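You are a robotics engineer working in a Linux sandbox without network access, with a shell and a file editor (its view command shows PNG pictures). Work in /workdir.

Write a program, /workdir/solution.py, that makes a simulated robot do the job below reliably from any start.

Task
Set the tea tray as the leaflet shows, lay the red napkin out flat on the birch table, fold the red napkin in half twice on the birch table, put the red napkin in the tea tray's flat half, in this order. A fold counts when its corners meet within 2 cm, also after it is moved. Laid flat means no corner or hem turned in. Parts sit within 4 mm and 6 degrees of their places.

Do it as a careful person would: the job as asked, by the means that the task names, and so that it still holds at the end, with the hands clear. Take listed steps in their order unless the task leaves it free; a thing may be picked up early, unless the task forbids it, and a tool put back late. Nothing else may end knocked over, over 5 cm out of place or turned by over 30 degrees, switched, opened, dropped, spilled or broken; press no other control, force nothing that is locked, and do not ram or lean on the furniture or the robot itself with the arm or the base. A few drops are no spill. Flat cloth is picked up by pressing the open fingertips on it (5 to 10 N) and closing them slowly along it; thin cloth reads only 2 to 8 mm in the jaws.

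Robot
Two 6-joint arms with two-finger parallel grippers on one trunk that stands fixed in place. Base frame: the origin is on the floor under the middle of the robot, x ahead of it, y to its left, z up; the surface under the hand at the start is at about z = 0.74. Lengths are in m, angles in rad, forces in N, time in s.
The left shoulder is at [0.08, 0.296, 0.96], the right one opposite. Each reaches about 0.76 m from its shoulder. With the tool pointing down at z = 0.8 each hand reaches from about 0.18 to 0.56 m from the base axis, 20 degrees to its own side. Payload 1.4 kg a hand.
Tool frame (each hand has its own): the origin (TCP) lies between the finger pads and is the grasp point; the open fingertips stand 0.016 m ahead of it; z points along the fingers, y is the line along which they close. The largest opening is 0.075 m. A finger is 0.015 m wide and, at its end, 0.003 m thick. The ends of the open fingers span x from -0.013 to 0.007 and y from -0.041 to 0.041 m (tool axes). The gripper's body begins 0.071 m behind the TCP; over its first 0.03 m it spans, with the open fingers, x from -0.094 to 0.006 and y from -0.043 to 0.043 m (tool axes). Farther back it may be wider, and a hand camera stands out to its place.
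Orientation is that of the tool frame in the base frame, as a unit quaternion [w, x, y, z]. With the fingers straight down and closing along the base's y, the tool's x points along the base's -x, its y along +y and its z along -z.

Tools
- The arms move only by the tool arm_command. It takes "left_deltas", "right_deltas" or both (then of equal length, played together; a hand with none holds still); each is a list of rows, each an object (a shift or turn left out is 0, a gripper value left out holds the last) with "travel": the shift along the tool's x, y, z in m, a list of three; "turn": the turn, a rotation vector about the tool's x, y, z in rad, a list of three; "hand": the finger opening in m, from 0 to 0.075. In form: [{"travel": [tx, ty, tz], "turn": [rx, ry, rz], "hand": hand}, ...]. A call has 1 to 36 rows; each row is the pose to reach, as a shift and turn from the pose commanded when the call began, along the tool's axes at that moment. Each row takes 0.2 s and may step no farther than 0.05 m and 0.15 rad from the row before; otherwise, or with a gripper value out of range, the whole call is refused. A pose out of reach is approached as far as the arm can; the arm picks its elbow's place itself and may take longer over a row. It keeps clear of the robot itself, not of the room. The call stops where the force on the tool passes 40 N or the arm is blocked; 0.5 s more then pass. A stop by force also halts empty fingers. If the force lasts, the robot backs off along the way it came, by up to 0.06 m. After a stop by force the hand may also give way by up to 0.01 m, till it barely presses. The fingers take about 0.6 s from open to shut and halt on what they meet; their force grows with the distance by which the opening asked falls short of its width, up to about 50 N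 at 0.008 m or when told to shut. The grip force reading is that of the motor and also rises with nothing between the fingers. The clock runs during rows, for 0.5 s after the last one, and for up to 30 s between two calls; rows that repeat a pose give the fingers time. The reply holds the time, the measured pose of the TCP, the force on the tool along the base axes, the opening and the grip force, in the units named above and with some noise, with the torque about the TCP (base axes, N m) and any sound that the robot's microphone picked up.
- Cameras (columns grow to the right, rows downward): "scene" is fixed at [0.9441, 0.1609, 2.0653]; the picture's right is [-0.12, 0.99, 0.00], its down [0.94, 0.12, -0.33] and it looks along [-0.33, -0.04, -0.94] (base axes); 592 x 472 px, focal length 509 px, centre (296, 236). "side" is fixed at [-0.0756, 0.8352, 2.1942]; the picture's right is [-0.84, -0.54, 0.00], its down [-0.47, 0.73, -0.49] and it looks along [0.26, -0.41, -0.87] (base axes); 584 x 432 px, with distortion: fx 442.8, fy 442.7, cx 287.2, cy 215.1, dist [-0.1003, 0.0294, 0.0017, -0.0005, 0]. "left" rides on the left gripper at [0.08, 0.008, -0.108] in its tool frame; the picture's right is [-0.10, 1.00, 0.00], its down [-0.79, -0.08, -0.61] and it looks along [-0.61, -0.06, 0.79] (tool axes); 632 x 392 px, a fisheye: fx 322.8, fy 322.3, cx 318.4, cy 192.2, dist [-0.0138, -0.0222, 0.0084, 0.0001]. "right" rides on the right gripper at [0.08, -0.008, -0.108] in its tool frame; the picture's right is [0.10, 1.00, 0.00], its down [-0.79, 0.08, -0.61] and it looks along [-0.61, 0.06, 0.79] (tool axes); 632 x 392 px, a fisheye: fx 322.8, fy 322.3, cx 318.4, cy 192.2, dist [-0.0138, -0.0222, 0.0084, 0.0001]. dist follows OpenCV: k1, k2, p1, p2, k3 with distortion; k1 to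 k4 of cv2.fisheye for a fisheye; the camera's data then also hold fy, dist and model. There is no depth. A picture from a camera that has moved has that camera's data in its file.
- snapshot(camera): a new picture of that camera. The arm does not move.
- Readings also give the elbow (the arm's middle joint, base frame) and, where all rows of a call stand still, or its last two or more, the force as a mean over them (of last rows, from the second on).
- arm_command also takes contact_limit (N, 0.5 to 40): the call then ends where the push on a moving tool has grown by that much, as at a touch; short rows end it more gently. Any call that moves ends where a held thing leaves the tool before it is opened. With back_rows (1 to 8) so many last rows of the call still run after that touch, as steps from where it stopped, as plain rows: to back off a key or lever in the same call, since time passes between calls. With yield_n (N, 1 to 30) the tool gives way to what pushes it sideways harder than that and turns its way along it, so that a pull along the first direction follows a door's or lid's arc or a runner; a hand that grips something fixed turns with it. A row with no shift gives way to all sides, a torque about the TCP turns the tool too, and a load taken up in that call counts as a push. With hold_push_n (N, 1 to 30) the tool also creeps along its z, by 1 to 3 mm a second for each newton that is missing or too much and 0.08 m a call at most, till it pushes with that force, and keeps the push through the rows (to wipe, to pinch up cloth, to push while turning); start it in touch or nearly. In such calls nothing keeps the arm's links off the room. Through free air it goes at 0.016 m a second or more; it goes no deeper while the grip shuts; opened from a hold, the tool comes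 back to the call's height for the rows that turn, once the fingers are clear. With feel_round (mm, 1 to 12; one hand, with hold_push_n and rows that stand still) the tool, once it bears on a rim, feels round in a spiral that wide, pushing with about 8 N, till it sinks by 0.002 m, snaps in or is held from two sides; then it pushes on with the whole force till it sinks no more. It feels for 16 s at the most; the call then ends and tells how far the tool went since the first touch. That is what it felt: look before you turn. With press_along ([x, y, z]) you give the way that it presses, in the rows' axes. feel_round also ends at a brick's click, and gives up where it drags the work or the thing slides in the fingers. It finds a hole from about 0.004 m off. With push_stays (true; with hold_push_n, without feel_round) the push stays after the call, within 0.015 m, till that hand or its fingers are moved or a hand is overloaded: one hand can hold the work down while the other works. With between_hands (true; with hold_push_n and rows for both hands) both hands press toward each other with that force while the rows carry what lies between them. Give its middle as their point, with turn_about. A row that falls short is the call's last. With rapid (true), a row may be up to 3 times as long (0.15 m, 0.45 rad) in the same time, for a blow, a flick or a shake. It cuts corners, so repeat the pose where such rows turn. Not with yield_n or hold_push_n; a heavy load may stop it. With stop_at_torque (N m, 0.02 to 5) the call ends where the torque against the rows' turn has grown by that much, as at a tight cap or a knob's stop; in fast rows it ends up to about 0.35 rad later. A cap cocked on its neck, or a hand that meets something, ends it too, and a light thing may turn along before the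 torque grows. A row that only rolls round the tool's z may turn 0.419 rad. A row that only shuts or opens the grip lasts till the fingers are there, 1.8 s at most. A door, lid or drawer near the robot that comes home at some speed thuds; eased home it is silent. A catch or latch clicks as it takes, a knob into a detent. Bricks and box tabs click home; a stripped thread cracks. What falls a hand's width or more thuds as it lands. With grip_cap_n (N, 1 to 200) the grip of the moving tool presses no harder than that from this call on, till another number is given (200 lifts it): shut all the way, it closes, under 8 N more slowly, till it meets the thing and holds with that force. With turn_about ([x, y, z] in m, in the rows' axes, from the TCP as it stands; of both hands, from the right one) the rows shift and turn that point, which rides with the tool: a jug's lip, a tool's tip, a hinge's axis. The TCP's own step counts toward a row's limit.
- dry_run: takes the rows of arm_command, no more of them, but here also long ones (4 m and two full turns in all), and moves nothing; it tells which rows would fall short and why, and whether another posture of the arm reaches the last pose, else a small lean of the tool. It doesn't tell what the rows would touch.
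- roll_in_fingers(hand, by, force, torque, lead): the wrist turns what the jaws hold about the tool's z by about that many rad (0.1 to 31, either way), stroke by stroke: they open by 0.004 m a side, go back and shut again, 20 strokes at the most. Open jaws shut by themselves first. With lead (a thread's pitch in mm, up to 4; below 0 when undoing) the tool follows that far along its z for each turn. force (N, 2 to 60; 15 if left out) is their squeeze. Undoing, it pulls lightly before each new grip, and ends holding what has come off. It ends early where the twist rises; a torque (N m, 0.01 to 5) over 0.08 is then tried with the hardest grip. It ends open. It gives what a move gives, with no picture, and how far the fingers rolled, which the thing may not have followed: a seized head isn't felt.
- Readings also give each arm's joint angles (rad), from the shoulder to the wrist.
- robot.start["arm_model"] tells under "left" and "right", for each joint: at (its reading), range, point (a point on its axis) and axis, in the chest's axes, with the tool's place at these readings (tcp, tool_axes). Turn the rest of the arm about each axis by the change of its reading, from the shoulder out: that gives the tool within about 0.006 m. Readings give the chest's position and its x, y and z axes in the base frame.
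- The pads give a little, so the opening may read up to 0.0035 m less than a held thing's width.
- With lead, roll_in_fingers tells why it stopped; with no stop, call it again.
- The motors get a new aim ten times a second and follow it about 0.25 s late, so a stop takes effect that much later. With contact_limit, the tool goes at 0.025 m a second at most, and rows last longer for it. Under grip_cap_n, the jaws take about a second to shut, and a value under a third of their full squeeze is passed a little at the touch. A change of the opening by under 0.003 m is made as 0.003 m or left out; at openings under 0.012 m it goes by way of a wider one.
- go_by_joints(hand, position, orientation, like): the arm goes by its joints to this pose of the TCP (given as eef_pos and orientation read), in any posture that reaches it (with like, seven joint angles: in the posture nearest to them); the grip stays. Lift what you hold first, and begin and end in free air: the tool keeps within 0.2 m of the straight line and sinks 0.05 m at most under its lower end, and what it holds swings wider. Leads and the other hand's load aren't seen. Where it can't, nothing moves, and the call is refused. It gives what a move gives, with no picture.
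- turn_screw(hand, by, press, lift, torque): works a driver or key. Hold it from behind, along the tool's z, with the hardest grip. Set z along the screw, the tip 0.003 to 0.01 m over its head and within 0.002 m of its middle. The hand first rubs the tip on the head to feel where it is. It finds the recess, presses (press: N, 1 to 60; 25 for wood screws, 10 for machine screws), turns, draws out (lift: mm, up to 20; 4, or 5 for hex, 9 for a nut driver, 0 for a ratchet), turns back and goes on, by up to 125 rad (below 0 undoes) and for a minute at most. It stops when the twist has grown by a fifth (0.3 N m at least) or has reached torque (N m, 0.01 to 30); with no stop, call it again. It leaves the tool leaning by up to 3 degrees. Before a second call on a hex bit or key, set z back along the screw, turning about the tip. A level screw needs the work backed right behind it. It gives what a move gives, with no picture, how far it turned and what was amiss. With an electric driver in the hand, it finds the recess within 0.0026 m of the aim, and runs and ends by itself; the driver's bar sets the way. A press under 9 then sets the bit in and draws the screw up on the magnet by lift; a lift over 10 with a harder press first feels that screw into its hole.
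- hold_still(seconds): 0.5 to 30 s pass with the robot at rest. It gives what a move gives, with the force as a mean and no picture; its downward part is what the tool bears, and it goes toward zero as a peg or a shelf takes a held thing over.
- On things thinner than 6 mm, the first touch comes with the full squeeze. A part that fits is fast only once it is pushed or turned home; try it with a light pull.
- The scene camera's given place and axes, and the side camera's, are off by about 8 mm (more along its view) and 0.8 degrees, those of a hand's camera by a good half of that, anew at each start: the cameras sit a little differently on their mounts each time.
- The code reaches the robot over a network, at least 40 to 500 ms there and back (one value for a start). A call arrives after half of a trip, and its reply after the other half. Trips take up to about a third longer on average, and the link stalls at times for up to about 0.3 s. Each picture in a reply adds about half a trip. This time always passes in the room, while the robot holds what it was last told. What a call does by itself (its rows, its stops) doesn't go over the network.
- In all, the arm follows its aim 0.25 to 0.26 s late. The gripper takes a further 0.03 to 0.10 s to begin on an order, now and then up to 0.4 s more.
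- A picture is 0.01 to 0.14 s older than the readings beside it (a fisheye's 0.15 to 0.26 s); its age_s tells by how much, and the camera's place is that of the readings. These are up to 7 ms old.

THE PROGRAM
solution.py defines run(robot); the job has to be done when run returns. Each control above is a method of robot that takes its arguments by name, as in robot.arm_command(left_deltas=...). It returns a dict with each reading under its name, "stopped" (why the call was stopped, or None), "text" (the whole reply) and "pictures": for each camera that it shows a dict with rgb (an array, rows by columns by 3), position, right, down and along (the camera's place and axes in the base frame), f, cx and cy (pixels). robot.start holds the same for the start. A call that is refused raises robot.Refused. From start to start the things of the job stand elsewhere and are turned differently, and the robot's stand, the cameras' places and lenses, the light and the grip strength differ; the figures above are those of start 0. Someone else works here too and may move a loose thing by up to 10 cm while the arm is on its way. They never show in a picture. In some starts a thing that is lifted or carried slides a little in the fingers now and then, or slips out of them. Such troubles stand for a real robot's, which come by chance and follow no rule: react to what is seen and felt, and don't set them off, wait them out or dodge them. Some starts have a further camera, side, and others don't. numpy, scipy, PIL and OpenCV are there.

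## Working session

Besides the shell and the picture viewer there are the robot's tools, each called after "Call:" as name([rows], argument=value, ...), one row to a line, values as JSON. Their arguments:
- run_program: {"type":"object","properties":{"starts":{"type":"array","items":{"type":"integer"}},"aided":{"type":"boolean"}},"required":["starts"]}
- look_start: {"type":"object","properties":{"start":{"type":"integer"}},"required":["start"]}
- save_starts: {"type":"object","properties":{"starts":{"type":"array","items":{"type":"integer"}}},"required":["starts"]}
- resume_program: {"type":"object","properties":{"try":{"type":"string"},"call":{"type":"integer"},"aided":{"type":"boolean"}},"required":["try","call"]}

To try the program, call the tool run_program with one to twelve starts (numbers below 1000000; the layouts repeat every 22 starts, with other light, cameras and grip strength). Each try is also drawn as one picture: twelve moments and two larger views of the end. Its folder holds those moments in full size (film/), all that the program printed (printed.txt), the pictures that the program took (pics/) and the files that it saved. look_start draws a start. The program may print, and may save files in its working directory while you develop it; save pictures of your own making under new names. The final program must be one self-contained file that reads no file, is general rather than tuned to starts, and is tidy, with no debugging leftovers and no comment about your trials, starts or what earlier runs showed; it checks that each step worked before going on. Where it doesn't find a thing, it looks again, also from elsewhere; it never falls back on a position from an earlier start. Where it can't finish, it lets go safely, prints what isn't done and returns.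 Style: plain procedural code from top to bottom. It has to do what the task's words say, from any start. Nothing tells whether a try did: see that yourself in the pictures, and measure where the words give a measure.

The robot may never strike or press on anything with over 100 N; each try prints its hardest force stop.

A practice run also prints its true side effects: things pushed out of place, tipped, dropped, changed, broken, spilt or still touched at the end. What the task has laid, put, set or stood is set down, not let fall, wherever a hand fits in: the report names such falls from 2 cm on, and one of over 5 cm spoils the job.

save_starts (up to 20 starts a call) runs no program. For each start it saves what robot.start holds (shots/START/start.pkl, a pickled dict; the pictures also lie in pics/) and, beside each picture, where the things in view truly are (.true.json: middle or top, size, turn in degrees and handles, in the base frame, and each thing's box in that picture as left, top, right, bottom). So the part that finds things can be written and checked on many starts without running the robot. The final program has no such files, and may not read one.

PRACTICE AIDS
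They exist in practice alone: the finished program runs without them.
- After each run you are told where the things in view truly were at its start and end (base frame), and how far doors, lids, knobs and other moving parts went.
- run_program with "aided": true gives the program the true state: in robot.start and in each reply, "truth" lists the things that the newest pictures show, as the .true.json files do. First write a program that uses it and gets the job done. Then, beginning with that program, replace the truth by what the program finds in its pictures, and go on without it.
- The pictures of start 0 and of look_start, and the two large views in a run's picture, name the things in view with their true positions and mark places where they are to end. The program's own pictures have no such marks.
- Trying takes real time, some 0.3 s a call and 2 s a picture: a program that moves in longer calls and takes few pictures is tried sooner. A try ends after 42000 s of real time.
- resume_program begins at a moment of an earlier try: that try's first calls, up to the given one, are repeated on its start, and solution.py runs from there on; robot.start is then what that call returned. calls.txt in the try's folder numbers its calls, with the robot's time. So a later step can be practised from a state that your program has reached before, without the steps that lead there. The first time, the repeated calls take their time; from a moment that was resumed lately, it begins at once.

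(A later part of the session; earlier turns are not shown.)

```bash
cd /workdir && cat src/f_hands.py
```

```text
# ---------------------------------------------------------------- planning moves with cloth

PINCH = 0.055                              # the opening from which a pleat is taken up
STROKE = 0.004                             # the opening with which cloth is stroked


def fingertips(spot, azimuth, lean, level=0.0):
    """The tool's pose when its fingertips are `level` over a spot of the table."""
    axes = tool(azimuth, lean)
    return pose((spot[0], spot[1], TABLE_Z + level) - axes @ (np.clip(0.04 * lean, -0.006, 0.007), 0, TIP), axes)


TURNS, LEANS = (values.ravel() * DEG for values in np.meshgrid(np.arange(0, 360, 15), np.r_[-30:41:10, 48]))
SLIDING = 2 * np.maximum(np.abs(LEANS) - 12 * DEG, 0) ** 2       # the fault of fingers that slide as they press
BODY_POINTS = np.vstack([HAND_POINTS[HAND_POINTS[:, 2] < -0.02], box_corners((-0.08, -0.005), (-0.035, 0.035), (-0.2,))])
# Balls (x, y, z, radius) that hold a hand and its camera.
HAND_BALLS = np.vstack([(-0.003, 0, 0.002, 0.016), (-0.012, 0, -0.025, 0.025), (-0.028, 0, -0.052, 0.033),
                        np.c_[box_corners((-0.022, -0.066), (-0.018, 0.018), (-0.095,)), [0.032] * 4],
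                        (-0.044, 0, -0.13, 0.045), (0.025, 0, -0.12, 0.015), (0.05, 0, -0.12, 0.015), (0.088, 0, -0.118, 0.025)])


def arm_balls(w, hand, frames):
    """Balls that hold an arm from its elbow on, for each of many tool poses: their middles and radii."""
    arm = w["arms"][hand]
    swing, lift, elbow, bend = solve_joints(arm, frames).T[:4, :, None]
    out, pitch = np.c_[toward(arm["signs"][0] * swing[:, 0]), 0 * swing], bend + lift + elbow - np.pi / 2
    wrist = at_each(frames, arm["wrist"][None])[:, 0]
    knuckle = wrist - arm["link"] * (np.cos(pitch) * out - np.sin(pitch) * UP)
    elbow = (arm["base"] + arm["shoulder"][0] * out + arm["shoulder"][2] * UP
             + arm["upper"] * (np.sin(lift) * out + np.cos(lift) * UP))
    links = np.concatenate([np.linspace(elbow, knuckle, 6, axis=1), np.linspace(wrist, knuckle, 2, False, axis=1)], 1)
    return np.concatenate([links, at_each(frames, HAND_BALLS[:, :3])], 1), np.r_[[0.048] * 8, HAND_BALLS[:, 3]]


def apart_marks(w, frames):
    """Marks for how far the arms keep apart, with each of the left one's tool poses and each of the right one's."""
    (left, radii), (right, _) = (arm_balls(w, hand, np.array(frames[hand])) for hand in HANDS)
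    gaps = cdist(left.reshape(-1, 3), right.reshape(-1, 3)).reshape(len(left), len(radii), len(right), len(radii))
    return ((gaps - radii).min(3) - radii[:, None]).min(1) / 0.025 - 0.7


def pose_marks(w, hand, frames):
    """Marks for tool poses: 1 where the arm is well within its range and clear of things, below 0 where it isn't."""
    points = at_each(frames, BODY_POINTS)
    x, y, z = np.moveaxis(apply(inverse(on_table(w["places"]["table"])), points), -1, 0)
    leaflet, bench = np.max([-x, -0.18 - y, z - 0.28], 0).min(-1), np.maximum(y + TABLE[1] + 0.08, z - 0.2).min(-1)
    gaps = np.min([clearance(w, points), plate_clearance(points), leaflet, bench], 0)
    return np.minimum(np.minimum(joint_room(w, hand, frames) / 0.12, gaps / 0.012), 1)


TIP_POSES = np.array([fingertips((0, 0), turn + np.pi / 2, lean, -TABLE_Z) for turn, lean in zip(TURNS, LEANS)])


def tool_choices(w, hand, spot, closing=0.0, level=0.0, roll=(0, 0, 0), which=slice(None)):
    """Poses with the fingertips on a spot, for each lean and each turn from a closing direction; and their marks."""
    frames = pose(np.r_[spot, TABLE_Z + level], rot(roll) @ rot(closing * UP)) @ TIP_POSES[which]
    return frames, pose_marks(w, hand, frames) - 0.3 * LEANS[which] ** 2


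def stances(w, spots, closings, faults, level=0.0, roll=(0, 0, 0)):
    """The likeliest of each hand's tool choices, given their faults: indices, poses, and a mark for each pair.

    A hand with no spot stays where it is.
    """
    indices, frames, marks = {}, {}, {}
    for hand in HANDS:
        indices[hand], frames[hand], marks[hand] = np.zeros(1, int), aim(w, hand)[None], np.ones(1)
        if hand in spots:
            which = np.flatnonzero(faults[hand] < 1)
            poses, worth = tool_choices(w, hand, spots[hand], closings[hand], level, roll, which)
            best = np.argsort(faults[hand][which] - worth)[:max(1, min(40, np.sum(worth > 0)))]
            indices[hand], frames[hand], marks[hand] = which[best], poses[best], worth[best]
    return indices, frames, np.minimum(np.minimum.outer(marks["left"], marks["right"]), apart_marks(w, frames))


def reaching(w, hand, target):
    """A pose in the air, with the fingers pointed farther outward if the arm needs that."""
    tip = apply(target, UP * TIP)
    axis = unit(np.cross(tip - w["arms"][hand]["base"], UP))
    pitches = np.arange(0, 80, 5) * DEG
    poses = np.tile(pose(-tip) @ target, (len(pitches), 1, 1))
    poses[:, :3] = Rotation.from_rotvec(pitches[:, None] * axis).as_matrix() @ poses[:, :3]
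    poses[:, :3, 3] += tip
    return poses[(pose_marks(w, hand, poses) - 0.5 * pitches).argmax()]


def routes_of(w, starts, ends, turn, trail, steps):
    """Poses that take the hands from `starts` to `ends`, turning round each other by `turn`.

    A step is the share of the way, a shift along `trail` and a rise.
    """
    first, last = (np.mean([frame[:3, 3] for frame in frames.values()], 0) for frames in (starts, ends))
    return {hand: [starts[hand]] + [reaching(
        w, hand, pose(first + share * (last - first) + np.r_[ahead * trail, up], rot(share * turn * UP))
        @ between(pose(-first) @ starts[hand], inverse(pose(last, rot(turn * UP))) @ ends[hand], share))
        for share, ahead, up in steps] for hand in starts}


def route_mark(w, routes):
    """A mark for moving one or both hands through their lists of poses."""
    count = max(map(len, routes.values()))
    apart_mark = np.diag(apart_marks(w, {hand: routes.get(hand, [aim(w, hand)] * count) for hand in HANDS})).min()
    return min(apart_mark, *(pose_marks(w, hand, np.array(route)).min() for hand, route in routes.items()))


def plan_carry(w, spots, closings, choices, strictness, level=0.008):
    """The best way to take cloth at `spots` (one per hand) and bring it to one of `choices`.

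    A choice is its worth, the hands' spots and closing directions at the end, the cloth's turn, the direction in
    which it trails, the angle by which the fingers then point that way, and the steps of the route.
    `strictness` weighs keeping to the closing directions, not twisting the cloth, and pinching with upright fingers.
    Returns a mark and the routes.
    """
    askew = strictness[0] * wrapped(TURNS, np.pi) ** 2 + strictness[2] * SLIDING
    twisted = strictness[1] * wrapped(TURNS - TURNS[:, None]) ** 2 + 0.05 * (LEANS - LEANS[:, None]) ** 2
    taken, firsts, taking = stances(w, spots, closings, {hand: askew for hand in spots})
    pairs = np.argwhere(taking > 0)
    best = (-np.inf, None)
    for worth, ends, directions, turn, trail, tip_over, steps in sorted(choices, key=lambda choice: -choice[0]):
        if not len(pairs) or worth + taking.max() <= best[0]:
            break
        faults = {hand: (hand in spots) * (askew[:, None] + twisted)[taken[hand]] for hand in HANDS}
        laid, lasts, laying = stances(w, ends, directions, {hand: faults[hand].min(0) for hand in ends}, level,
                                      tip_over * np.cross(np.r_[trail, 0], UP))
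        left, right = (faults[hand][:, laid[hand]][pairs[:, side]] for side, hand in enumerate(HANDS))
        worths = worth - (left[:, :, None] + right[:, None]) / 2
        hopes = worths + np.minimum(taking[taking > 0][:, None, None], np.where(laying > 0, laying, -np.inf))
        for _ in range(3):
            pair, *last = where = np.unravel_index(hopes.argmax(), hopes.shape)
            if hopes[where] <= best[0]:
                break
            routes = routes_of(w, *({hand: frames[hand][picks[HANDS.index(hand)]] for hand in spots}
                                    for frames, picks in ((firsts, pairs[pair]), (lasts, last))), turn, trail, steps)
            mark = route_mark(w, routes)
            if mark > 0 and min(hopes[where], worths[where] + mark) > best[0]:
                best = (min(hopes[where], worths[where] + mark), routes)
            alike = [abs(wrapped(TURNS[taken[hand][pairs[:, side]]] - TURNS[taken[hand][pairs[pair, side]]])) < 0.8
                     for side, hand in enumerate(HANDS)]
            hopes[alike[0] & alike[1]] = -np.inf
    return best


def plan_slide(w, paths, closings=None):
    """The best routes for sliding fingertips through lists of spots on the table, and a mark for them.

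    `closings` gives the direction in which the fingers are to close at each spot.
    """
    count, frames, marks = max(map(len, paths.values())), {}, {}
    faults = SLIDING / 2 + 0.1 * LEANS ** 2 + bool(closings) * wrapped(TURNS, np.pi) ** 2
    for hand in HANDS:
        frames[hand], marks[hand] = np.tile(aim(w, hand), (count, 1, 1, 1)), np.ones(1)
        if hand in paths:
            poses, worths = zip(*(tool_choices(w, hand, *stop) for stop in zip(paths[hand], closings or [0] * count)))
            worth = np.min(worths, 0)
            worth = np.where(worth > -0.1, 0.1 * worth + np.minimum(worth, 0.5) - faults, -np.inf)
            best = np.argsort(-worth)[:60]
            frames[hand], marks[hand] = np.array(poses)[:, best], worth[best]
    gaps = np.min([apart_marks(w, {hand: frames[hand][stop] for hand in HANDS}) for stop in range(count)], 0)
    pairs = np.minimum(np.where(gaps > 0, gaps, -np.inf), np.minimum.outer(*marks.values())) + 0.01 * np.add.outer(*marks.values())
    picks = dict(zip(HANDS, np.unravel_index(pairs.argmax(), pairs.shape)))
    return pairs.max(), {hand: list(frames[hand][:, picks[hand]]) for hand in paths}


def go_high(w, targets, width, level=TRAVEL_Z):
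    """Take hands to their poses by the high route: together, or one by one where they might meet. True if they are there."""
    for way in ((1, 0, 0), (0, 1, 0.5), (1, 1, 1), None):
        routes = {hand: high_route(w, hand, target, level) for hand, target in targets.items()}
        turns = [list(routes)]
        if len(routes) > 1:
            marks = np.minimum(apart_marks(w, {hand: [aim(w, hand)] + routes[hand] for hand in HANDS}), 2)
            orders = [np.diag(marks), np.r_[marks[:, 0], marks[-1]], np.r_[marks[0], marks[:, -1]]]
            turns = [turns, [["left"], ["right"]], [["right"], ["left"]]][np.argmax([order.mean() for order in orders])]
        if all([move_hands(w, {hand: routes[hand] for hand in turn}, grips={hand: width for hand in turn}, rest=1)
                for turn in turns]):
            return True
        for hand in targets if way else ():
            outward = np.multiply(way, (1, np.sign(w["arms"][hand]["base"][1]), 1))
            move(w, hand, shifted(aim(w, hand), 0.04 * outward), speed=0.08)
    return False


# ---------------------------------------------------------------- handling cloth

def settle(w, hands=HANDS):
    come_to_rest(w)
    w["commanded"].update({hand: read_pose(w, hand) for hand in hands})


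def press(w, hand, widths, force, slide=(0, 0)):
    """Press the fingertips on the table, and keep them so while they go through these openings and slide."""
    here = aim(w, hand)
    shares = np.r_[np.zeros(7), np.linspace(0, 1, len(widths))]
    return play(w, {hand: [shifted(here, np.r_[slide, 0] * share) for share in shares]},
                {hand: np.r_[[widths[0]] * 7, widths]}, hold_push_n=force, press_along=(-here[2, :3]).tolist(), grip_cap_n=200)


def has_cloth(w, hand):
    return 0.0009 < opening(w, hand) < 0.02


def cloth_shift(w, hand, red, spot):
    """How far the cloth round a spot lies from where a map has it, as a hand sees it; also how well that fits."""
    xs, ys = map_axes(w)
    row, column = int((spot[0] - xs[0]) / CELL), int((spot[1] - ys[0]) / CELL)
    seen = np.pad(red_map(w, look(w, hand)), 100)[row + 60:row + 141, column + 60:column + 141]
    known = np.pad(red, 100)[row + 35:row + 166, column + 35:column + 166]
    fits = cv2.matchTemplate(known, seen, cv2.TM_CCORR) / max(1, np.abs(seen).sum())
    shifts = -grid((25 * CELL, CELL), (25 * CELL, CELL))
    best = np.argmax(fits.ravel() - np.linalg.norm(shifts, axis=1))
    return shifts[best], fits.ravel()[best]


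def hover(w, targets, red, width):
    """Bring the fingertips over their poses on the cloth. Returns the poses as corrected by a look, or None if the
    cloth isn't as the map has it."""
    if not go_high(w, {hand: shifted(target, 0.06 * UP) for hand, target in targets.items()}, width):
        return None
    come_to_rest(w)
    seen = {hand: cloth_shift(w, hand, red, apply(target, UP * TIP)) for hand, target in targets.items()}
    print("  cloth shift", {hand: (np.round(shift * 1000), round(float(fits), 2)) for hand, (shift, fits) in seen.items()})  #DBG
    if min(fits for _, fits in seen.values()) < 0.7:
        return None
    targets = {hand: shifted(target, np.r_[seen[hand][0], 0]) for hand, target in targets.items()}
    arrived = move_hands(w, {hand: [shifted(target, 0.025 * UP)] for hand, target in targets.items()}, speed=0.04)
    settle(w, targets)
    return targets if arrived else None


def pinch(w, hand, target, force, slide):
    """Take up a pleat of cloth, from just over it. True if there is some between the fingers."""
    if not move(w, hand, shifted(target, 0.006 * UP), speed=0.04):
        return False
    press(w, hand, np.linspace(PINCH, 0, 7), force, slide)
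    if opening(w, hand) > 0.006:
        set_grip(w, hand, 0)
    print("  pinch", hand, opening(w, hand), np.round((hand_pose(w, hand) - target)[:3, 3] * 1000, 1))  #DBG
    return has_cloth(w, hand)


def withdraw(w, hands, width=0.02):
    """Open the fingers a little and draw them back from the cloth."""
    play(w, {hand: [aim(w, hand)] * 2 for hand in hands}, {hand: max(width, opening(w, hand)) for hand in hands})
    routes = {}
    for hand in hands:
        ways = unit(np.linspace(-aim(w, hand)[:3, 2], UP + (0.4, 0, 0), 6))
        frames = near_poses(aim(w, hand), 0.05 * ways)
        routes[hand] = [frames[np.argmax(np.minimum(pose_marks(w, hand, frames), 0.5) - 0.02 * np.arange(6))]]
    move_hands(w, routes, speed=0.06)
    settle(w, hands)


def open_on_table(w, hand, outward=(0, 0)):
    """Let a pleat go by opening the fingers while they press on it, which spreads it out again."""
    press(w, hand, np.linspace(0, PINCH, 5), 4, outward)


def take_cloth(w, red, routes, forces, slide=(0, 0)):
    """Pinch the cloth where the routes begin. True if each hand holds it; else it is left lying."""
    targets = hover(w, {hand: route[0] for hand, route in routes.items()}, red, PINCH)
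    if targets is None:
        return False
    order = sorted(targets, key=lambda hand: -targets[hand][2, 2])      # leaning fingers drag the cloth, so they go first
    for index, hand in enumerate(order):
        if not pinch(w, hand, targets[hand], forces[hand], slide):
            for other in order[:index + 1]:
                open_on_table(w, other)
            withdraw(w, order)
            return False
    settle(w, order)
    return True


def slide(w, red, options, closings=None):
    """Press fingertips on the cloth and slide it along the table. Of the `options`, each a list of spots per hand,
    an early one that is well within reach is taken. With `closings` the fingers are open. True if it was done."""
    plans = [plan_slide(w, paths, closings) for paths in options]
    mark, routes = plans[np.argmax([plan[0] - 0.03 * rank for rank, plan in enumerate(plans)])]
    print("  slide", round(mark, 2), describe(routes), {h[0]: np.round(table_coords(w, [apply(p, UP * TIP)[:2] for p in r]), 2).tolist() for h, r in routes.items()})  #DBG
    width = OPEN if closings else STROKE
    targets = mark > -np.inf and hover(w, {hand: route[0] for hand, route in routes.items()}, red, width)
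    if not targets or not move_hands(w, {hand: [shifted(targets[hand], 0.006 * UP)] for hand in routes}, 0.04):
        return False
    for hand, route in routes.items():
        lagging = route[:-1] + [shifted(route[-1], 0.01 * unit(route[-1][:3, 3] - route[-2][:3, 3]))]
        routes[hand] = [shifted(step, (aim(w, hand) - route[0])[:3, 3]) for step in lagging]
    length = sum(max(apart(*route[leg:leg + 2])[0] for route in routes.values()) for leg in range(len(lagging) - 1))
    paths = rows_along(routes, max(0.04, length / 5))
    done = play(w, {hand: routes[hand][:1] * 7 + path[:29] for hand, path in paths.items()}, hold_push_n=3)
    withdraw(w, list(routes), width)
    return done


def span(w, where):
    return np.subtract(*(apply(where(w, hand), UP * TIP) for hand in HANDS))


def pull_taut(w, routes, lag):
    """Part the hands till the cloth holds them back by `lag`; returns the routes, kept that far apart."""
    settle(w)
    for _ in range(7):
        step = 0.007 * unit(span(w, aim))
        move_hands(w, {hand: [shifted(aim(w, hand), side * step)] for hand, side in zip(HANDS, (1, -1))}, 0.05, rest=3)
        if np.linalg.norm(span(w, aim)) - np.linalg.norm(span(w, hand_pose)) > lag or not holding(w, HANDS):
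            break
    planned = np.subtract(*(apply(routes[hand][-1], UP * TIP) for hand in HANDS))
    step = (unit(planned) * np.linalg.norm(span(w, aim)) - planned) / 2
    print("  taut", _, np.round(np.linalg.norm([span(w, aim), span(w, hand_pose), planned], axis=1) * 1000))  #DBG
    return {hand: [shifted(frame, side * step) for frame in routes[hand]] for hand, side in zip(HANDS, (1, -1))}


def holding(w, hands):
    return all(has_cloth(w, hand) for hand in hands)


def carry(w, routes, speed, lag=0):
    """Follow routes with the cloth, pulling it taut at their highest step. True if it was held all the way.

    If it slips from one hand, the other still lays it down.
    """
    top = 1 + max(range(len(routes["left" if "left" in routes else "right"])),
                  key=lambda index: round(min(apply(route[index], UP * TIP)[2] for route in routes.values()), 2) + index * 1e-4)
    done = move_hands(w, {hand: route[1:top] for hand, route in routes.items()}, speed, rest=2)
    routes = {hand: route[top:] for hand, route in routes.items()}
    if lag and holding(w, routes):
        routes = pull_taut(w, routes, lag)
    shot(w, "hang", list(routes))  #DBG
    for _ in range(3):
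        if move_hands(w, routes, 0.8 * speed, rest=2):
            return done and holding(w, routes)
        done, routes = False, {hand: route[-1:] for hand, route in routes.items()}
    return False
```

```bash
cd /workdir && cat src/h_fold.py exp/f1.py exp/f3.py src_dev.py
```

```text
# ---------------------------------------------------------------- folding

BITE = 0.018                               # a pleat reaches this far up between the fingers
HANG = SIDE / 2 - BITE                     # how far the hems hang below the fingertips


def lifted_to(far):
    """Steps that lift cloth by its crease till it hangs free, and carry it to `far` from where it is to end."""
    high = HANG + 0.035
    return [(0, 0, 0.4 * high), (0, 0, 0.8 * high)] + [(share, share * far, high) for share in (0.25, 0.5, 0.75, 1)]


def first_fold_places(w):
    """Ways to lay the first fold: the crease is drawn toward the robot's left, and some way on so that no hem stays
    rolled under. Each is (worth, the crease's middle, the direction across it, trailing sign, tip-over, steps)."""
    steps = lifted_to(0.2) + [(1, 0.19, HANG + 0.01), (1, 0.12, 0.075), (1, 0.055, 0.01), (1, 0, 0)]
    places = []
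    for ahead, aside, across in grid((0.08, 0.02), (0.09, 0.03), (15 * DEG, 15 * DEG)) + (0.16, -0.25, -60 * DEG):
        middle = table_spot(w, ahead, aside)
        things, edges = free_room(w, rim_of(middle + 0.04 * toward(across), across, (SIDE / 4 + 0.04, SIDE / 2)))
        if things > 0.005 and edges > -0.07:
            worth = crease_mark(w, middle, across + np.pi / 2, SIDE / 4 - 0.01)
            worth += 0.5 * aside - 5 * max(0, 0.025 - things) - 3 * max(0, 0.01 - edges)
            places.append((worth, middle - (SIDE / 4 - BITE) * toward(across), across, 1, 35 * DEG, steps))
    return places


def second_fold_places(w):
    """Ways to lay the second fold: it is drawn up over the table's near edge, which sweeps all four layers back."""
    places = []
    for ahead, aside, across, tip_over in grid((0.03, 0.015), (0.06, 0.03), (15 * DEG, 15 * DEG), (20 * DEG, 20 * DEG)):
        ahead, across, tip_over = ahead + 0.15, across + 15 * DEG, tip_over + 10 * DEG
        crease = table_spot(w, ahead, aside - 0.24)
        things, edges = free_room(w, rim_of(crease - (SIDE / 4 - BITE) * toward(across), across, (SIDE / 4, SIDE / 4)))
        behind = min(0.045 + SIDE / 4 * np.sin(across), table_spot(w, 0, aside - 0.24)[0] - PLATE[0] - 0.022)
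        far = (ahead + behind) / np.cos(across)
        if things > 0.01 and behind > 0.02 + SIDE / 4 * np.sin(across):
            worth = 0.2 * tip_over - across + 2 * aside - 10 * max(0, 0.005 - edges) - 5 * max(0, 0.04 - things)
            steps = lifted_to(far) + [(1, far, HANG - 0.03), (1, 0.02, 0.02), (1, 0, 0)]
            places.append((worth, crease, across, -1, tip_over, steps))
    return places


def middle_line(middles, first, inset):
    """The hands' spots on the line from the middle of a side to the middle of the opposite one."""
    left, right = middles[first], middles[first - 2]
    along = unit(left - right)
    return {"left": left - inset[0] * along, "right": right + inset[1] * along}


def plan_fold(w, lines, places):
    """The best way to fold along one of `lines` (the hands' spots on it) onto one of `places`: a mark and the routes."""
    plans = []
    for spots in lines:
        along = spots["left"] - spots["right"]
        closing, reach = bearing(along) - np.pi / 2, np.linalg.norm(along) / 2
        choices = [(worth, crease_spots(middle, across, reach), {hand: across for hand in HANDS},
                    wrapped(across - closing), sign * toward(across), *way) for worth, middle, across, sign, *way in places]
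        plans.append(plan_carry(w, spots, {hand: closing for hand in HANDS}, choices, (30, 3, 1)))
    return max(plans, key=lambda plan: plan[0])


def fold(w, red, lines, places, forces, lag):
    """Lift the napkin by a middle line and lay it down with both halves trailing. True if that went as planned."""
    mark, routes = plan_fold(w, lines, places)
    print("  fold", round(mark, 2), routes and describe(routes))  #DBG
    if not routes or not take_cloth(w, red, routes, forces):
        return False
    done = carry(w, routes, 0.1, lag)
    w["crease"] = [apply(hand_pose(w, hand), UP * TIP)[:2] for hand in HANDS]
    withdraw(w, HANDS)
    return done


def first_fold(w, red, outline):
    lines = [middle_line(side_middles(outline), first, (0.018, 0.018)) for first in range(4)]
    return fold(w, red, lines, first_fold_places(w), {"left": 7, "right": 7}, 0.008)


def creased_side(w, outline):
    """Which side of the folded napkin is the crease that the hands last held."""
    return np.linalg.norm(side_middles(outline) - np.mean(w["crease"], 0), axis=1).argmin()


def second_fold(w, red, outline):
    line = middle_line(side_middles(outline), creased_side(w, outline), (0.012, 0.006))
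    return fold(w, red, [line], second_fold_places(w), {"left": 7, "right": 11}, 0)


# ---------------------------------------------------------------- putting the napkin in the tray

def tray_places(w, inward, steps):
    """Ways to draw the folded napkin by a crease over the tray's right rim into its flat half."""
    tray = w["places"]["tray"]
    trail = tray[2] - np.pi / 2
    return [(-20 * nearer - 10 * short - 0.3 * abs(tip_over), {"left": apply(on_table(tray), (-nearer, INSERT_EDGE - 0.036 - short, 0))[:2]},
             {"left": trail}, wrapped(trail - inward), toward(trail), tip_over, steps)
            for nearer in (0, 0.012) for short in (0, 0.01) for tip_over in (0, -15 * DEG)]


def put_in_tray(w, red, outline, kind=0, force=9):
    middles, side = side_middles(outline), creased_side(w, outline)
    side = (side + (kind == 2)) % 4
    inward = unit(middles[side - 2] - middles[side])
    steps = [(0.06, 0, 0.03), (0.5, 0.1, 0.035), (1, 0.2, 0.035), (1, 0.08, 0.03), (1, 0.02, 0.02), (1, 0, 0)]
    if kind == 1:
        steps = lifted_to(0.22) + [(1, 0.22, HANG - 0.01), (1, 0.12, 0.06), (1, 0.02, 0.02), (1, 0, 0)]
    mark, routes = plan_carry(w, {"left": middles[side] + (0.03 - PINCH / 2) * inward}, {"left": bearing(inward)},
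                              tray_places(w, bearing(inward), steps), (30, 3, 1), TRAY_FLOOR + 0.01)
    print("  to tray", round(mark, 2), routes and describe(routes))  #DBG
    if not routes or not take_cloth(w, red, routes, {"left": force}, PINCH / 2 * inward):
        return False
    routes["left"][1] = shifted(routes["left"][1], np.r_[PINCH / 2 * inward, 0])
    done = carry(w, routes, 0.08)
    shot(w, "laid", ["left"])  #DBG
    withdraw(w, ["left"])
    return done
def gaps(w):
    c=tcorners(w); return ' '.join(f'{i}{j}:{int(np.linalg.norm(c[i]-c[j])*1000)}' for i in range(4) for j in range(i))
def seen(w,tag):
    red,o=see_napkin(w); c=four_corners(o); shot(w,tag); print(tag.upper(),gaps(w),np.round(np.linalg.norm(sides_of(c),axis=1)*1000),round(np.abs(beyond(c,o)).max()*1000),round(area_of(o)/SIDE**2,3)); checkpoint(w,tag); return red,o
def cloth(w,stage=0,kind=0):
    if stage<1:
        r=lay_flat(w); checkpoint(w,'flat'); print('RESULT',bool(r))
        if not r: return
    if stage<2:
        for _ in range(2):
            red,o=see_napkin(w)
            if area_of(o)<.9*SIDE**2 or first_fold(w,red,o): break
            print('FAILED fold1')
    if stage<3:
        for _ in range(2):
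            red,o=seen(w,'fold1')
            if area_of(o)>.7*SIDE**2: return
            if area_of(o)<.45*SIDE**2 or second_fold(w,red,o): break
            print('FAILED fold2')
    for _ in range(2):
        red,o=seen(w,'fold2')
        if area_of(o)>.4*SIDE**2: return
        if put_in_tray(w,red,o,kind): break
        print('FAILED tray')
    take(w,'left'); seen(w,'tray')
def run_all(robot):
    w=make_world(robot); views=calibrate(w)
    try: set_tray(w,views)
    except RuntimeError as e: print('PARTS FAILED',e)
    park(w); checkpoint(w,'parts'); cloth(w,0,[0,1,0,1,2][start_number()%5])
def begin(robot):
    w=make_world(robot); views=calibrate(w)
    for n in PARTS:
        t=robot.truth.get(n)
        if t: w['parts'][n]=pose(np.array(t['centre'])-UP*height(n)/2+np.r_[w['places']['table'][:2]-robot.truth['birch table']['top'][:2],0])
    return w
def run(robot): run_all(robot)

# ---- dev wrapper
import pickle, sys, os, traceback, time
np.set_printoptions(precision=4,suppress=True,linewidth=170)
class Logged:
    def __init__(s,robot): s.r=robot; s.start=robot.start; s.Refused=robot.Refused; s.log=[('start',{},dict(robot.start))]; s.truth={}; s.states={}; s.note(robot.start); s.t=0
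    def note(s,r):
        for t in r.get('truth') or []: s.truth[t['name']]=t
        s.t=r.get('t',getattr(s,'t',0))
    def __getattr__(s,name):
        def call(**kw):
            r=getattr(s.r,name)(**kw); s.log.append((name,kw,r)); s.note(r)
            x=[l[:230] for l in r['text'].split('\n') if not l.startswith(('left_','right_','chest','t:','left joints allow','right joints allow','taken','stops so far','head pan'))]
            if x: print('  !!',len(s.log)-1,r.get('t'),x[0][:32]+' (contact)' if 'changed by as much as was asked' in x[0] else x)
            return r
        return call
def checkpoint(w,tag):
    pickle.dump({k:v for k,v in w.items() if k!='robot'},open(f'w_{tag}.pkl','wb')); print('CHECKPOINT',tag,'call',len(w['robot'].log)-1,'t',w['robot'].t)
def remember(w):
    if hasattr(w['robot'],'states'): w['robot'].states[len(w['robot'].log)]=pickle.dumps({k:v for k,v in w.items() if k not in('robot','reading')})
def restore(robot,path):
    w=pickle.load(open(path,'rb')); w['robot']=robot; return w
def truth(w,name):
    t=getattr(w['robot'],'truth',{}).get(name)
    return t and ((t['centre'],t['tilt']) if name in PARTS else t)
def tcorners(w):
    T=w['robot'].truth; tb=T['birch table']['top']
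    return apply(on_table(w['places']['table'])@inverse(on_table(np.r_[tb[:2],0])),T['red napkin']['own_corners'])
def shot(w,tag,cams=('scene',)):
    remember(w)
    for c in cams: take(w,c)
    t=w['robot'].truth.get('red napkin')
    if not t: print('SHOT',len(w['robot'].log)-len(cams),tag,'t',round(w['robot'].t)); return
    c=np.array(t['own_corners']); I=lambda x: np.round(np.array(x)*1000).astype(int).tolist()
    print('SHOT',len(w['robot'].log)-len(cams),tag,'t',round(w['robot'].t),'open',t['lies_open'],'top',I(t['top_z']-.74),'sides',I(np.linalg.norm(c-np.roll(c,-1,0),axis=1)),'diag',I(np.linalg.norm(c[:2]-c[2:],axis=1)),'z',I(c[:,2]-.74),'w',I([opening(w,'left')*10,opening(w,'right')*10]))
def describe(routes):
    return {h[0]:[tuple(int(x) for x in np.round([(bearing(r[i][:2,1])-np.pi/2)/DEG,np.arccos(-r[i][2,2])/DEG])) for i in (0,-1)] for h,r in routes.items()}
def resumed(robot,path):
    w=restore(robot,path); w['reading']=robot.hold_still(seconds=.5); settle(w); w['chance']=np.random.default_rng(0); return w
def run_number(): return int(os.getcwd().split('/')[-1].split('_')[0])
def start_number(): return int(os.getcwd().split('start')[-1].split('_')[0])
_run=run
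def run(robot):
    out=sys.stdout; sys.stdout=open('dbg.txt','w',buffering=1); robot=Logged(robot)
    try: _run(robot)
    except Exception: traceback.print_exc(file=sys.stdout); print('CRASH',traceback.format_exc()[-300:],file=out)
    finally:
        for e in robot.log:
            for p in (e[2].get('pictures') or {}).values():
                if isinstance(p.get('rgb'),np.ndarray): p['jpg']=None
        pickle.dump(robot.log,open('log.pkl','wb')); pickle.dump(robot.states,open('states.pkl','wb')); sys.stdout=out
```

```bash
cd /workdir && cat src/e_cloth.py src/g_lay.py
```

```text
# ---------------------------------------------------------------- seeing the napkin

CELL = 0.002                               # of the map on which the napkin is drawn, and between points of its outline
SIDE = 0.31                                # of the napkin


def map_axes(w):
    table = w["places"]["table"]
    return table[0] + np.arange(-0.48, 0.3, CELL), table[1] + np.arange(-0.68, 0.4, CELL)


def red_map(w, view, level=0.002):
    """A map of the table from a picture: 1 where it shows the napkin, -1 where something else, 0 where nothing."""
    tint = top_view(view, tints(w, view), *map_axes(w), level)
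    shows = top_view(view, view["free"], *map_axes(w), level) > 0.99
    return shows * np.where((tint[..., 0] > 0.27) & (tint[..., 1] > -0.08), 1, -1).astype(np.float32)


def smoothed(ring_of_points, reach):
    weights = np.hanning(2 * reach + 3)[1:-1]
    return sum(np.roll(ring_of_points, by - reach, 0) * weight for by, weight in enumerate(weights / weights.sum()))


def napkin_outline(w, red):
    """Evenly spaced points round the largest red patch of a map, anticlockwise."""
    patches = cv2.morphologyEx(np.uint8(red > 0), cv2.MORPH_OPEN, np.ones((2, 2), np.uint8), anchor=(0, 0))
    patches = np.roll(patches, (1, 1), (0, 1))
    cells = max(cv2.findContours(patches, cv2.RETR_EXTERNAL, cv2.CHAIN_APPROX_NONE)[0], key=cv2.contourArea)[:, 0]
    xs, ys = map_axes(w)
    points = smoothed(np.c_[xs[cells[:, 1]], ys[cells[:, 0]]], 2)
    along = np.r_[0, np.cumsum(np.linalg.norm(np.diff(points, axis=0), axis=1))]
    return np.transpose([np.interp(np.arange(0, along[-1], CELL), along, values) for values in points.T])


def cross(a, b):
    return a[..., 0] * b[..., 1] - a[..., 1] * b[..., 0]


def bearing(v):
    return np.arctan2(v[..., 1], v[..., 0])


def toward(angle):
    return np.stack([np.cos(angle), np.sin(angle)], -1)


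def wrapped(angle, period=2 * np.pi):
    return (angle + period / 2) % period - period / 2


def area_of(outline):
    return cross(outline, np.roll(outline, -1, 0)).sum() / 2


def corner_marks(outline):
    """How much each point of an outline looks like a corner of the napkin (0 to 1), and the way inward from it."""
    marks = 1
    for reach, angle, leeway in ((7, 100, 30), (14, 95, 28), (24, 92, 30)):
        ahead, behind = (unit(np.roll(outline, by, 0) - outline) for by in (-reach, reach))
        inside = (bearing(behind) - bearing(ahead)) % (2 * np.pi)
        marks = marks / (1 + ((inside / DEG - angle) / leeway) ** 2)
    return marks, bearing(ahead) + inside / 2


def likely_corners(outline):
    """The indices of an outline's most corner-like points."""
    marks = corner_marks(outline)[0]
    return np.flatnonzero((marks >= np.max([np.roll(marks, by) for by in range(-12, 13)], 0)) & (marks > 0.02))


def likely_hems(outline):
    """Pairs of likely corners with a whole hem between them, anticlockwise, as (mark, first, second); the best first."""
    marks, hems = corner_marks(outline)[0], []
    for first in likely_corners(outline):
        for second in likely_corners(outline):
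            hem = np.roll(outline, -first, 0)[:(second - first) % len(outline) + 1]
            length, span = len(hem) * CELL, np.linalg.norm(hem[-1] - hem[0])
            if 0.55 * SIDE < length < 1.15 * SIDE:
                notches = np.maximum(-wrapped(np.diff(bearing(np.diff(hem[::8], axis=0)))), 0).sum()
                doubt = ((length - 0.97 * SIDE) / 0.08) ** 2 + ((length - span) / 0.1) ** 2 + (notches / 0.7) ** 2
                hems.append((np.sqrt(marks[first] * marks[second]) / (1 + doubt), first, second))
    return sorted(hems, reverse=True)


def turned(points, angle):
    return np.asarray(points) @ rot(angle * UP)[:2, :2].T


def sides_of(corners):
    return np.roll(corners, -1, 0) - corners


def beyond(corners, points):
    """How far points lie outside a polygon whose corners run anticlockwise (below 0: inside)."""
    return cross(points[:, None] - corners, unit(sides_of(corners))).max(1)


def four_corners(outline):
    """The corners of the four straight sides that fit an outline best, anticlockwise."""
    corners = cv2.boxPoints(cv2.minAreaRect(np.float32(outline))).astype(float)
    corners = corners[::int(np.sign(area_of(corners)))]

    def misfit(x):
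        return np.r_[beyond(x.reshape(4, 2), outline), 0.1 * (x - corners.ravel())]

    return least_squares(misfit, corners.ravel(), loss="cauchy", f_scale=0.002).x.reshape(4, 2)


def tips_of(outline):
    """The indices of a four-cornered outline's corners, anticlockwise."""
    corners = four_corners(outline)
    ways = unit(sides_of(corners))
    return (outline @ (np.roll(ways, 1, 0) - ways).T).argmax(0)


def side_middles(outline):
    """The middles of a four-cornered outline's sides, anticlockwise."""
    tips = tips_of(outline)
    return outline[(tips + (np.roll(tips, -1) - tips) % len(outline) // 2) % len(outline)]


def see_napkin(w):
    """The map of the napkin and its outline, seen with the hands out of the way."""
    park(w)
    red = red_map(w, take(w, w["fixed"][0]))
    return red, napkin_outline(w, red)


# ---------------------------------------------------------------- laying the napkin flat

CORNER = 0.0226                            # a corner is pinched this far in, along its diagonal
HELD = 0.028                               # the fingertips then hold the cloth this far from both hems
MIDDLE = -0.285                            # the napkin is worked on this far from the table's middle line
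LAYING = [(0.1, 0, 0.05), (0.4, 0.1, 0.17), (0.7, 0.2, 0.26), (1, 0.3, 0.29), (1, 0.225, 0.21), (1, 0.15, 0.135),
          (1, 0.075, 0.065), (1, 0, 0.008)]


def table_spot(w, ahead, aside):
    """A spot given by its distance from the table's near edge and from its middle line."""
    return apply(on_table(w["places"]["table"]), (ahead - TABLE[0], aside, 0))[:2]


def table_coords(w, spots):
    """The distances of spots from the table's near edge and from its middle line."""
    return turned(np.asarray(spots) - w["places"]["table"][:2], -w["places"]["table"][2]) + (TABLE[0], 0)


def rim_of(middle, angle, halves):
    """Points round a rectangle."""
    points = grid((1, 0.25), (1, 0.25))
    return middle + turned(points[np.abs(points).max(1) == 1] * halves, angle)


def free_room(w, spots):
    """How far some spots keep from the tray, the drying board and the leaflet; and from the table's edges."""
    tray, board, table = (turned(spots - w["places"][name][:2], -w["places"][name][2]) for name in ("tray", "board", "table"))
    things = [np.max(np.abs(tray) - TRAY, -1), np.max(np.abs(board) - BOARD, -1), np.max((0, -0.18) - table, -1)]
    return np.min(things), np.min(np.array(TABLE) - np.abs(table))


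def crease_spots(middle, across, reach):
    """The hands' spots on a line: the left hand's to the left, as seen along the direction `across`."""
    return {hand: middle + side * reach * toward(across + np.pi / 2) for hand, side in zip(HANDS, (1, -1))}


def crease_mark(w, middle, across, reach):
    """How well the hands can take the two ends of a crease."""
    askew = {hand: 30 * wrapped(TURNS, np.pi) ** 2 + SLIDING for hand in HANDS}
    which, _, marks = stances(w, crease_spots(middle, across, reach), {hand: across for hand in HANDS}, askew)
    return np.max(marks - np.add.outer(*(askew[hand][which[hand]] for hand in HANDS)) / 2)


def flat_places(w):
    """Where the napkin can lie flat and be folded: (worth, its middle, its direction)."""
    places = []
    for ahead, aside, angle in grid((0.02, 0.01), (0.03, 0.015), (10 * DEG, 10 * DEG)) + (0.195, -0.305, 0):
        middle = table_spot(w, ahead, aside)
        things, edges = free_room(w, rim_of(middle, angle, (SIDE / 2, SIDE / 2)))
        if things > 0.035 and edges > 0.012:
            worth = crease_mark(w, middle, angle, SIDE / 2 - 0.018) - 8 * max(0, 0.05 - things) - 8 * max(0, 0.03 - edges)
            places.append((worth - abs(angle) + 0.5 * aside, middle, angle))
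    return sorted(places, key=lambda place: -place[0])[:8]


def plan_lay(w, spots, inward, places):
    """The best way to lay the napkin by two corners of a hem, whichever hand takes which: a mark and the routes."""
    plans = []
    for hands in (HANDS, HANDS[::-1]):
        taken = dict(zip(hands, spots))
        across = bearing(taken["left"] - taken["right"]) - np.pi / 2
        choices = [(worth - 0.3 * (hands != HANDS), crease_spots(middle - (SIDE / 2 - HELD) * toward(angle), angle, SIDE / 2 - HELD),
                    {"left": angle - np.pi / 4, "right": angle + np.pi / 4}, wrapped(angle - across), toward(angle), 0, LAYING)
                   for worth, middle, angle in places]
        plans.append(plan_carry(w, taken, dict(zip(hands, inward)), choices, (2, 1, 3)))
    return max(plans, key=lambda plan: plan[0])


def lay_by_hem(w, red, routes):
    """Hang the napkin up by two corners and draw it down onto the table. False if they couldn't be taken."""
    if not take_cloth(w, red, routes, {hand: 7 for hand in routes}):
        return False
    along = unit(routes["left"][-1][:3, 3] - routes["right"][-1][:3, 3])
    slack = {hand: route[:1] + [shifted(step, -0.02 * side * along * (index > 0)) for index, step in enumerate(route[1:])]
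             for (hand, route), side in zip(sorted(routes.items()), (1, -1))}
    carry(w, slack, 0.15, 0.014)
    settle(w)
    for hand, side in zip(HANDS, (1, -1)):
        closing, ways = unit(aim(w, hand)[:2, 1]), np.array([side * along[:2], turned(along[:2], np.pi / 2)])
        open_on_table(w, hand, (PINCH / 2 * np.abs(ways @ closing) + 0.008) @ ways)
    withdraw(w, HANDS)
    return True


def full_square(outline):
    """The corners that the napkin would have if all of its outline that isn't turned in stayed where it is."""
    def corners_of(x):
        return x[:2] + np.array([(0, 0), (1, 0), (1, 1), (0, 1)]) @ toward(x[2:]) * SIDE

    def misfit(x):
        gaps = beyond(corners_of(x), outline) / 0.003
        return np.r_[np.where(gaps > 0, gaps / 2, np.tanh(gaps / 2)), (x[3] - x[2] - np.pi / 2) / DEG / 2]

    corners = four_corners(outline)
    starts = [np.r_[corner, angle, angle + np.pi / 2] for corner, side in zip(corners, bearing(sides_of(corners)))
              for angle in (side, side - 8 * DEG)]
    return corners_of(min((least_squares(misfit, start, max_nfev=30) for start in starts), key=lambda found: found.cost).x)


def is_flat(outline):
    """Whether an outline is that of the whole napkin: four full, straight hems that end in sharp corners."""
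    corners = four_corners(outline)
    sharp = corner_marks(outline)[0][(tips_of(outline)[:, None] + np.arange(-4, 5)) % len(outline)].max(1)
    return (max(cdist(corners, outline).min(1).max(), np.abs(beyond(corners, outline)).max()) < 0.0135
            and sharp.min() > 0.16 and np.linalg.norm(sides_of(corners), axis=1).min() > SIDE - 0.011)


def near_side(w, outline):
    """The left and the right end of the side that is nearest to the robot."""
    points = full_square(outline) if area_of(outline) > 0.75 * SIDE ** 2 else outline
    ahead, aside = table_coords(w, points).T
    return np.array([points[np.argmax(side * aside - 1.2 * ahead)] for side in (1, -1)])


def spread(w, red, outline):
    """Draw a heap out by the near corner on its roomier side."""
    marks, inward = corner_marks(outline)
    ahead, aside = table_coords(w, outline).T
    side = np.sign(MIDDLE - aside.mean())
    corner = max(likely_corners(outline), key=lambda index: marks[index] + 8 * (side * aside[index] - ahead[index]))
    path = [outline[corner] + 0.028 * toward(inward[corner]), table_spot(w, 0.075, MIDDLE - 0.025 + 0.17 * side)]
    slide(w, red, [{hand: path} for hand in HANDS])


def push_over_edge(w, red, outline, depth, back):
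    """With a hand near each side, `depth` behind the near hem, stretch the napkin and slide that hem over the table's
    edge, where what is turned under falls open. With `back`, draw it up again."""
    ends, options = near_side(w, outline), []
    along = unit(ends[0] - ends[1])
    behind, aside = cross(outline - ends.mean(0), along), (outline - ends.mean(0)) @ along
    for depth in depth - np.array([0, 0.02, 0.04]):
        sides = aside[np.abs(behind - min(depth, 0.7 * behind.max())) < 0.004]
        sides = np.array([sides.max() - 0.04, sides.min() + 0.04])
        stretch = np.clip(0.12 - (sides[0] - sides[1]) / 2, 0.005, 0.03)
        options.append({hand: [ends.mean(0) + side * along + depth * turned(along, -np.pi / 2)]
                        + [table_spot(w, ahead, MIDDLE + side + sign * stretch) for ahead in [0.03] + back * [depth + 0.04]]
                        for hand, side, sign in zip(HANDS, sides, (1, -1))})
    return slide(w, red, options)


def draw_up(w, red, outline, dip):
    """Take the napkin near its far side, let it down over the table's edge by `dip` more, and draw it up onto the table."""
    ahead, aside = table_coords(w, outline).T
    far = ahead[np.abs(aside - aside.mean()) < 0.045]
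    far, corners = far[far > ahead.mean()].min(), four_corners(outline)
    askew = wrapped(bearing(sides_of(corners)[np.argmax((corners + sides_of(corners) / 2)[:, 0])]), np.pi / 2)
    askew *= area_of(outline) > 0.7 * SIDE ** 2
    paths = [[table_spot(w, far - inset, aside.mean()), table_spot(w, max(0.04, far - inset - dip), aside.mean()),
              table_spot(w, min(SIDE + 0.045, far + 0.115) - inset, MIDDLE)] for inset in (0.055, 0.08, 0.105)]
    slide(w, red, [{"right": path} for path in paths], [np.pi / 2 + askew, np.pi / 2, np.pi / 2])


def stroke_out(w, red, outline, corner):
    """Stroke the napkin out toward a place that it doesn't reach: that draws out pleats and what is turned over."""
    nearest = outline[np.linalg.norm(outline - corner, axis=1).argmin()]
    way = unit(corner - nearest + 0.02 * unit(corner - outline.mean(0)))
    ends = [nearest + far * way for far in np.arange(0, min(0.07, 1.3 * np.linalg.norm(corner - nearest)), 0.005)]
    end = [end for end in ends if min(free_room(w, end[None])) > 0.02][-1:]
    if end:
        slide(w, red, [{hand: [nearest - inset * way] + end} for inset in (0.014, 0.03) for hand in HANDS])


def lay_by_best_hem(w, red, outline, places, inset):
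    """Lay the napkin by one of the hems that its outline suggests. False if none could be taken."""
    inward, best = corner_marks(outline)[1], (-np.inf, None)
    for mark, *ends in likely_hems(outline)[:4]:
        worth, routes = plan_lay(w, outline[ends] + inset * toward(inward[ends]), inward[ends], places)
        print("  hem", round(mark, 2), np.round(table_coords(w, outline[ends]), 2).tolist(), round(worth, 2), routes and describe(routes))  #DBG
        if routes:
            best = max(best, (max(worth - places[0][0], -1) + 4 * mark, routes), key=lambda plan: plan[0])
    return bool(best[1]) and lay_by_hem(w, red, best[1])


def lay_flat(w):
    """Lay the napkin out till it is flat. Returns its map and its outline."""
    done = []
    for _ in range(16):
        red, outline = see_napkin(w)
        area, square = area_of(outline) / SIDE ** 2, full_square(outline)
        square = square[np.argsort(square[:, 0])]
        lacks = cdist(square, outline).min(1)
        since = done[len(done) - done[::-1].index("lay"):] if "lay" in done else done
        shot(w, "flat", w["fixed"][:1]); checkpoint(w, "flat%d" % _); corners = four_corners(outline)  #DBG
        print("FLAT", done[-1:], round(area, 3), np.round(np.linalg.norm(sides_of(corners), axis=1) * 1000), np.round(cdist(corners, outline).min(1) * 1000), round(np.abs(beyond(corners, outline)).max() * 1000), "lacks", np.round(lacks * 1000))  #DBG
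        if done[-1:] == ["push"] or done[-1:] != ["spread"] and table_coords(w, outline)[:, 0].min() < 0.004:
            draw_up(w, red, outline, (done[-1:] == ["push"]) * (0.07 + 0.05 * (since.count("push") > 1)))
            done.append("draw")
        elif is_flat(outline):
            return red, outline
        elif area < 0.42 and "spread" not in since[-2:]:
            spread(w, red, outline)
            done.append("spread")
        elif area > 0.75 and lacks[2:].max() < 0.016 and since.count("push") < 2:
            if lacks.max() > 0.045 and "stroke" not in since[-2:]:
                stroke_out(w, red, outline, square[lacks.argmax()])
                done.append("stroke")
            else:
                push_over_edge(w, red, outline, 0.085, False)
                done.append("push")
        elif done[-1:] in (["comb"], ["draw"]):
            done.append("lay" if lay_by_best_hem(w, red, outline, flat_places(w), CORNER + 0.005 * ("miss" in since)) else "miss")
        else:
            push_over_edge(w, red, outline, 0.12, True)
            done.append("comb")
```

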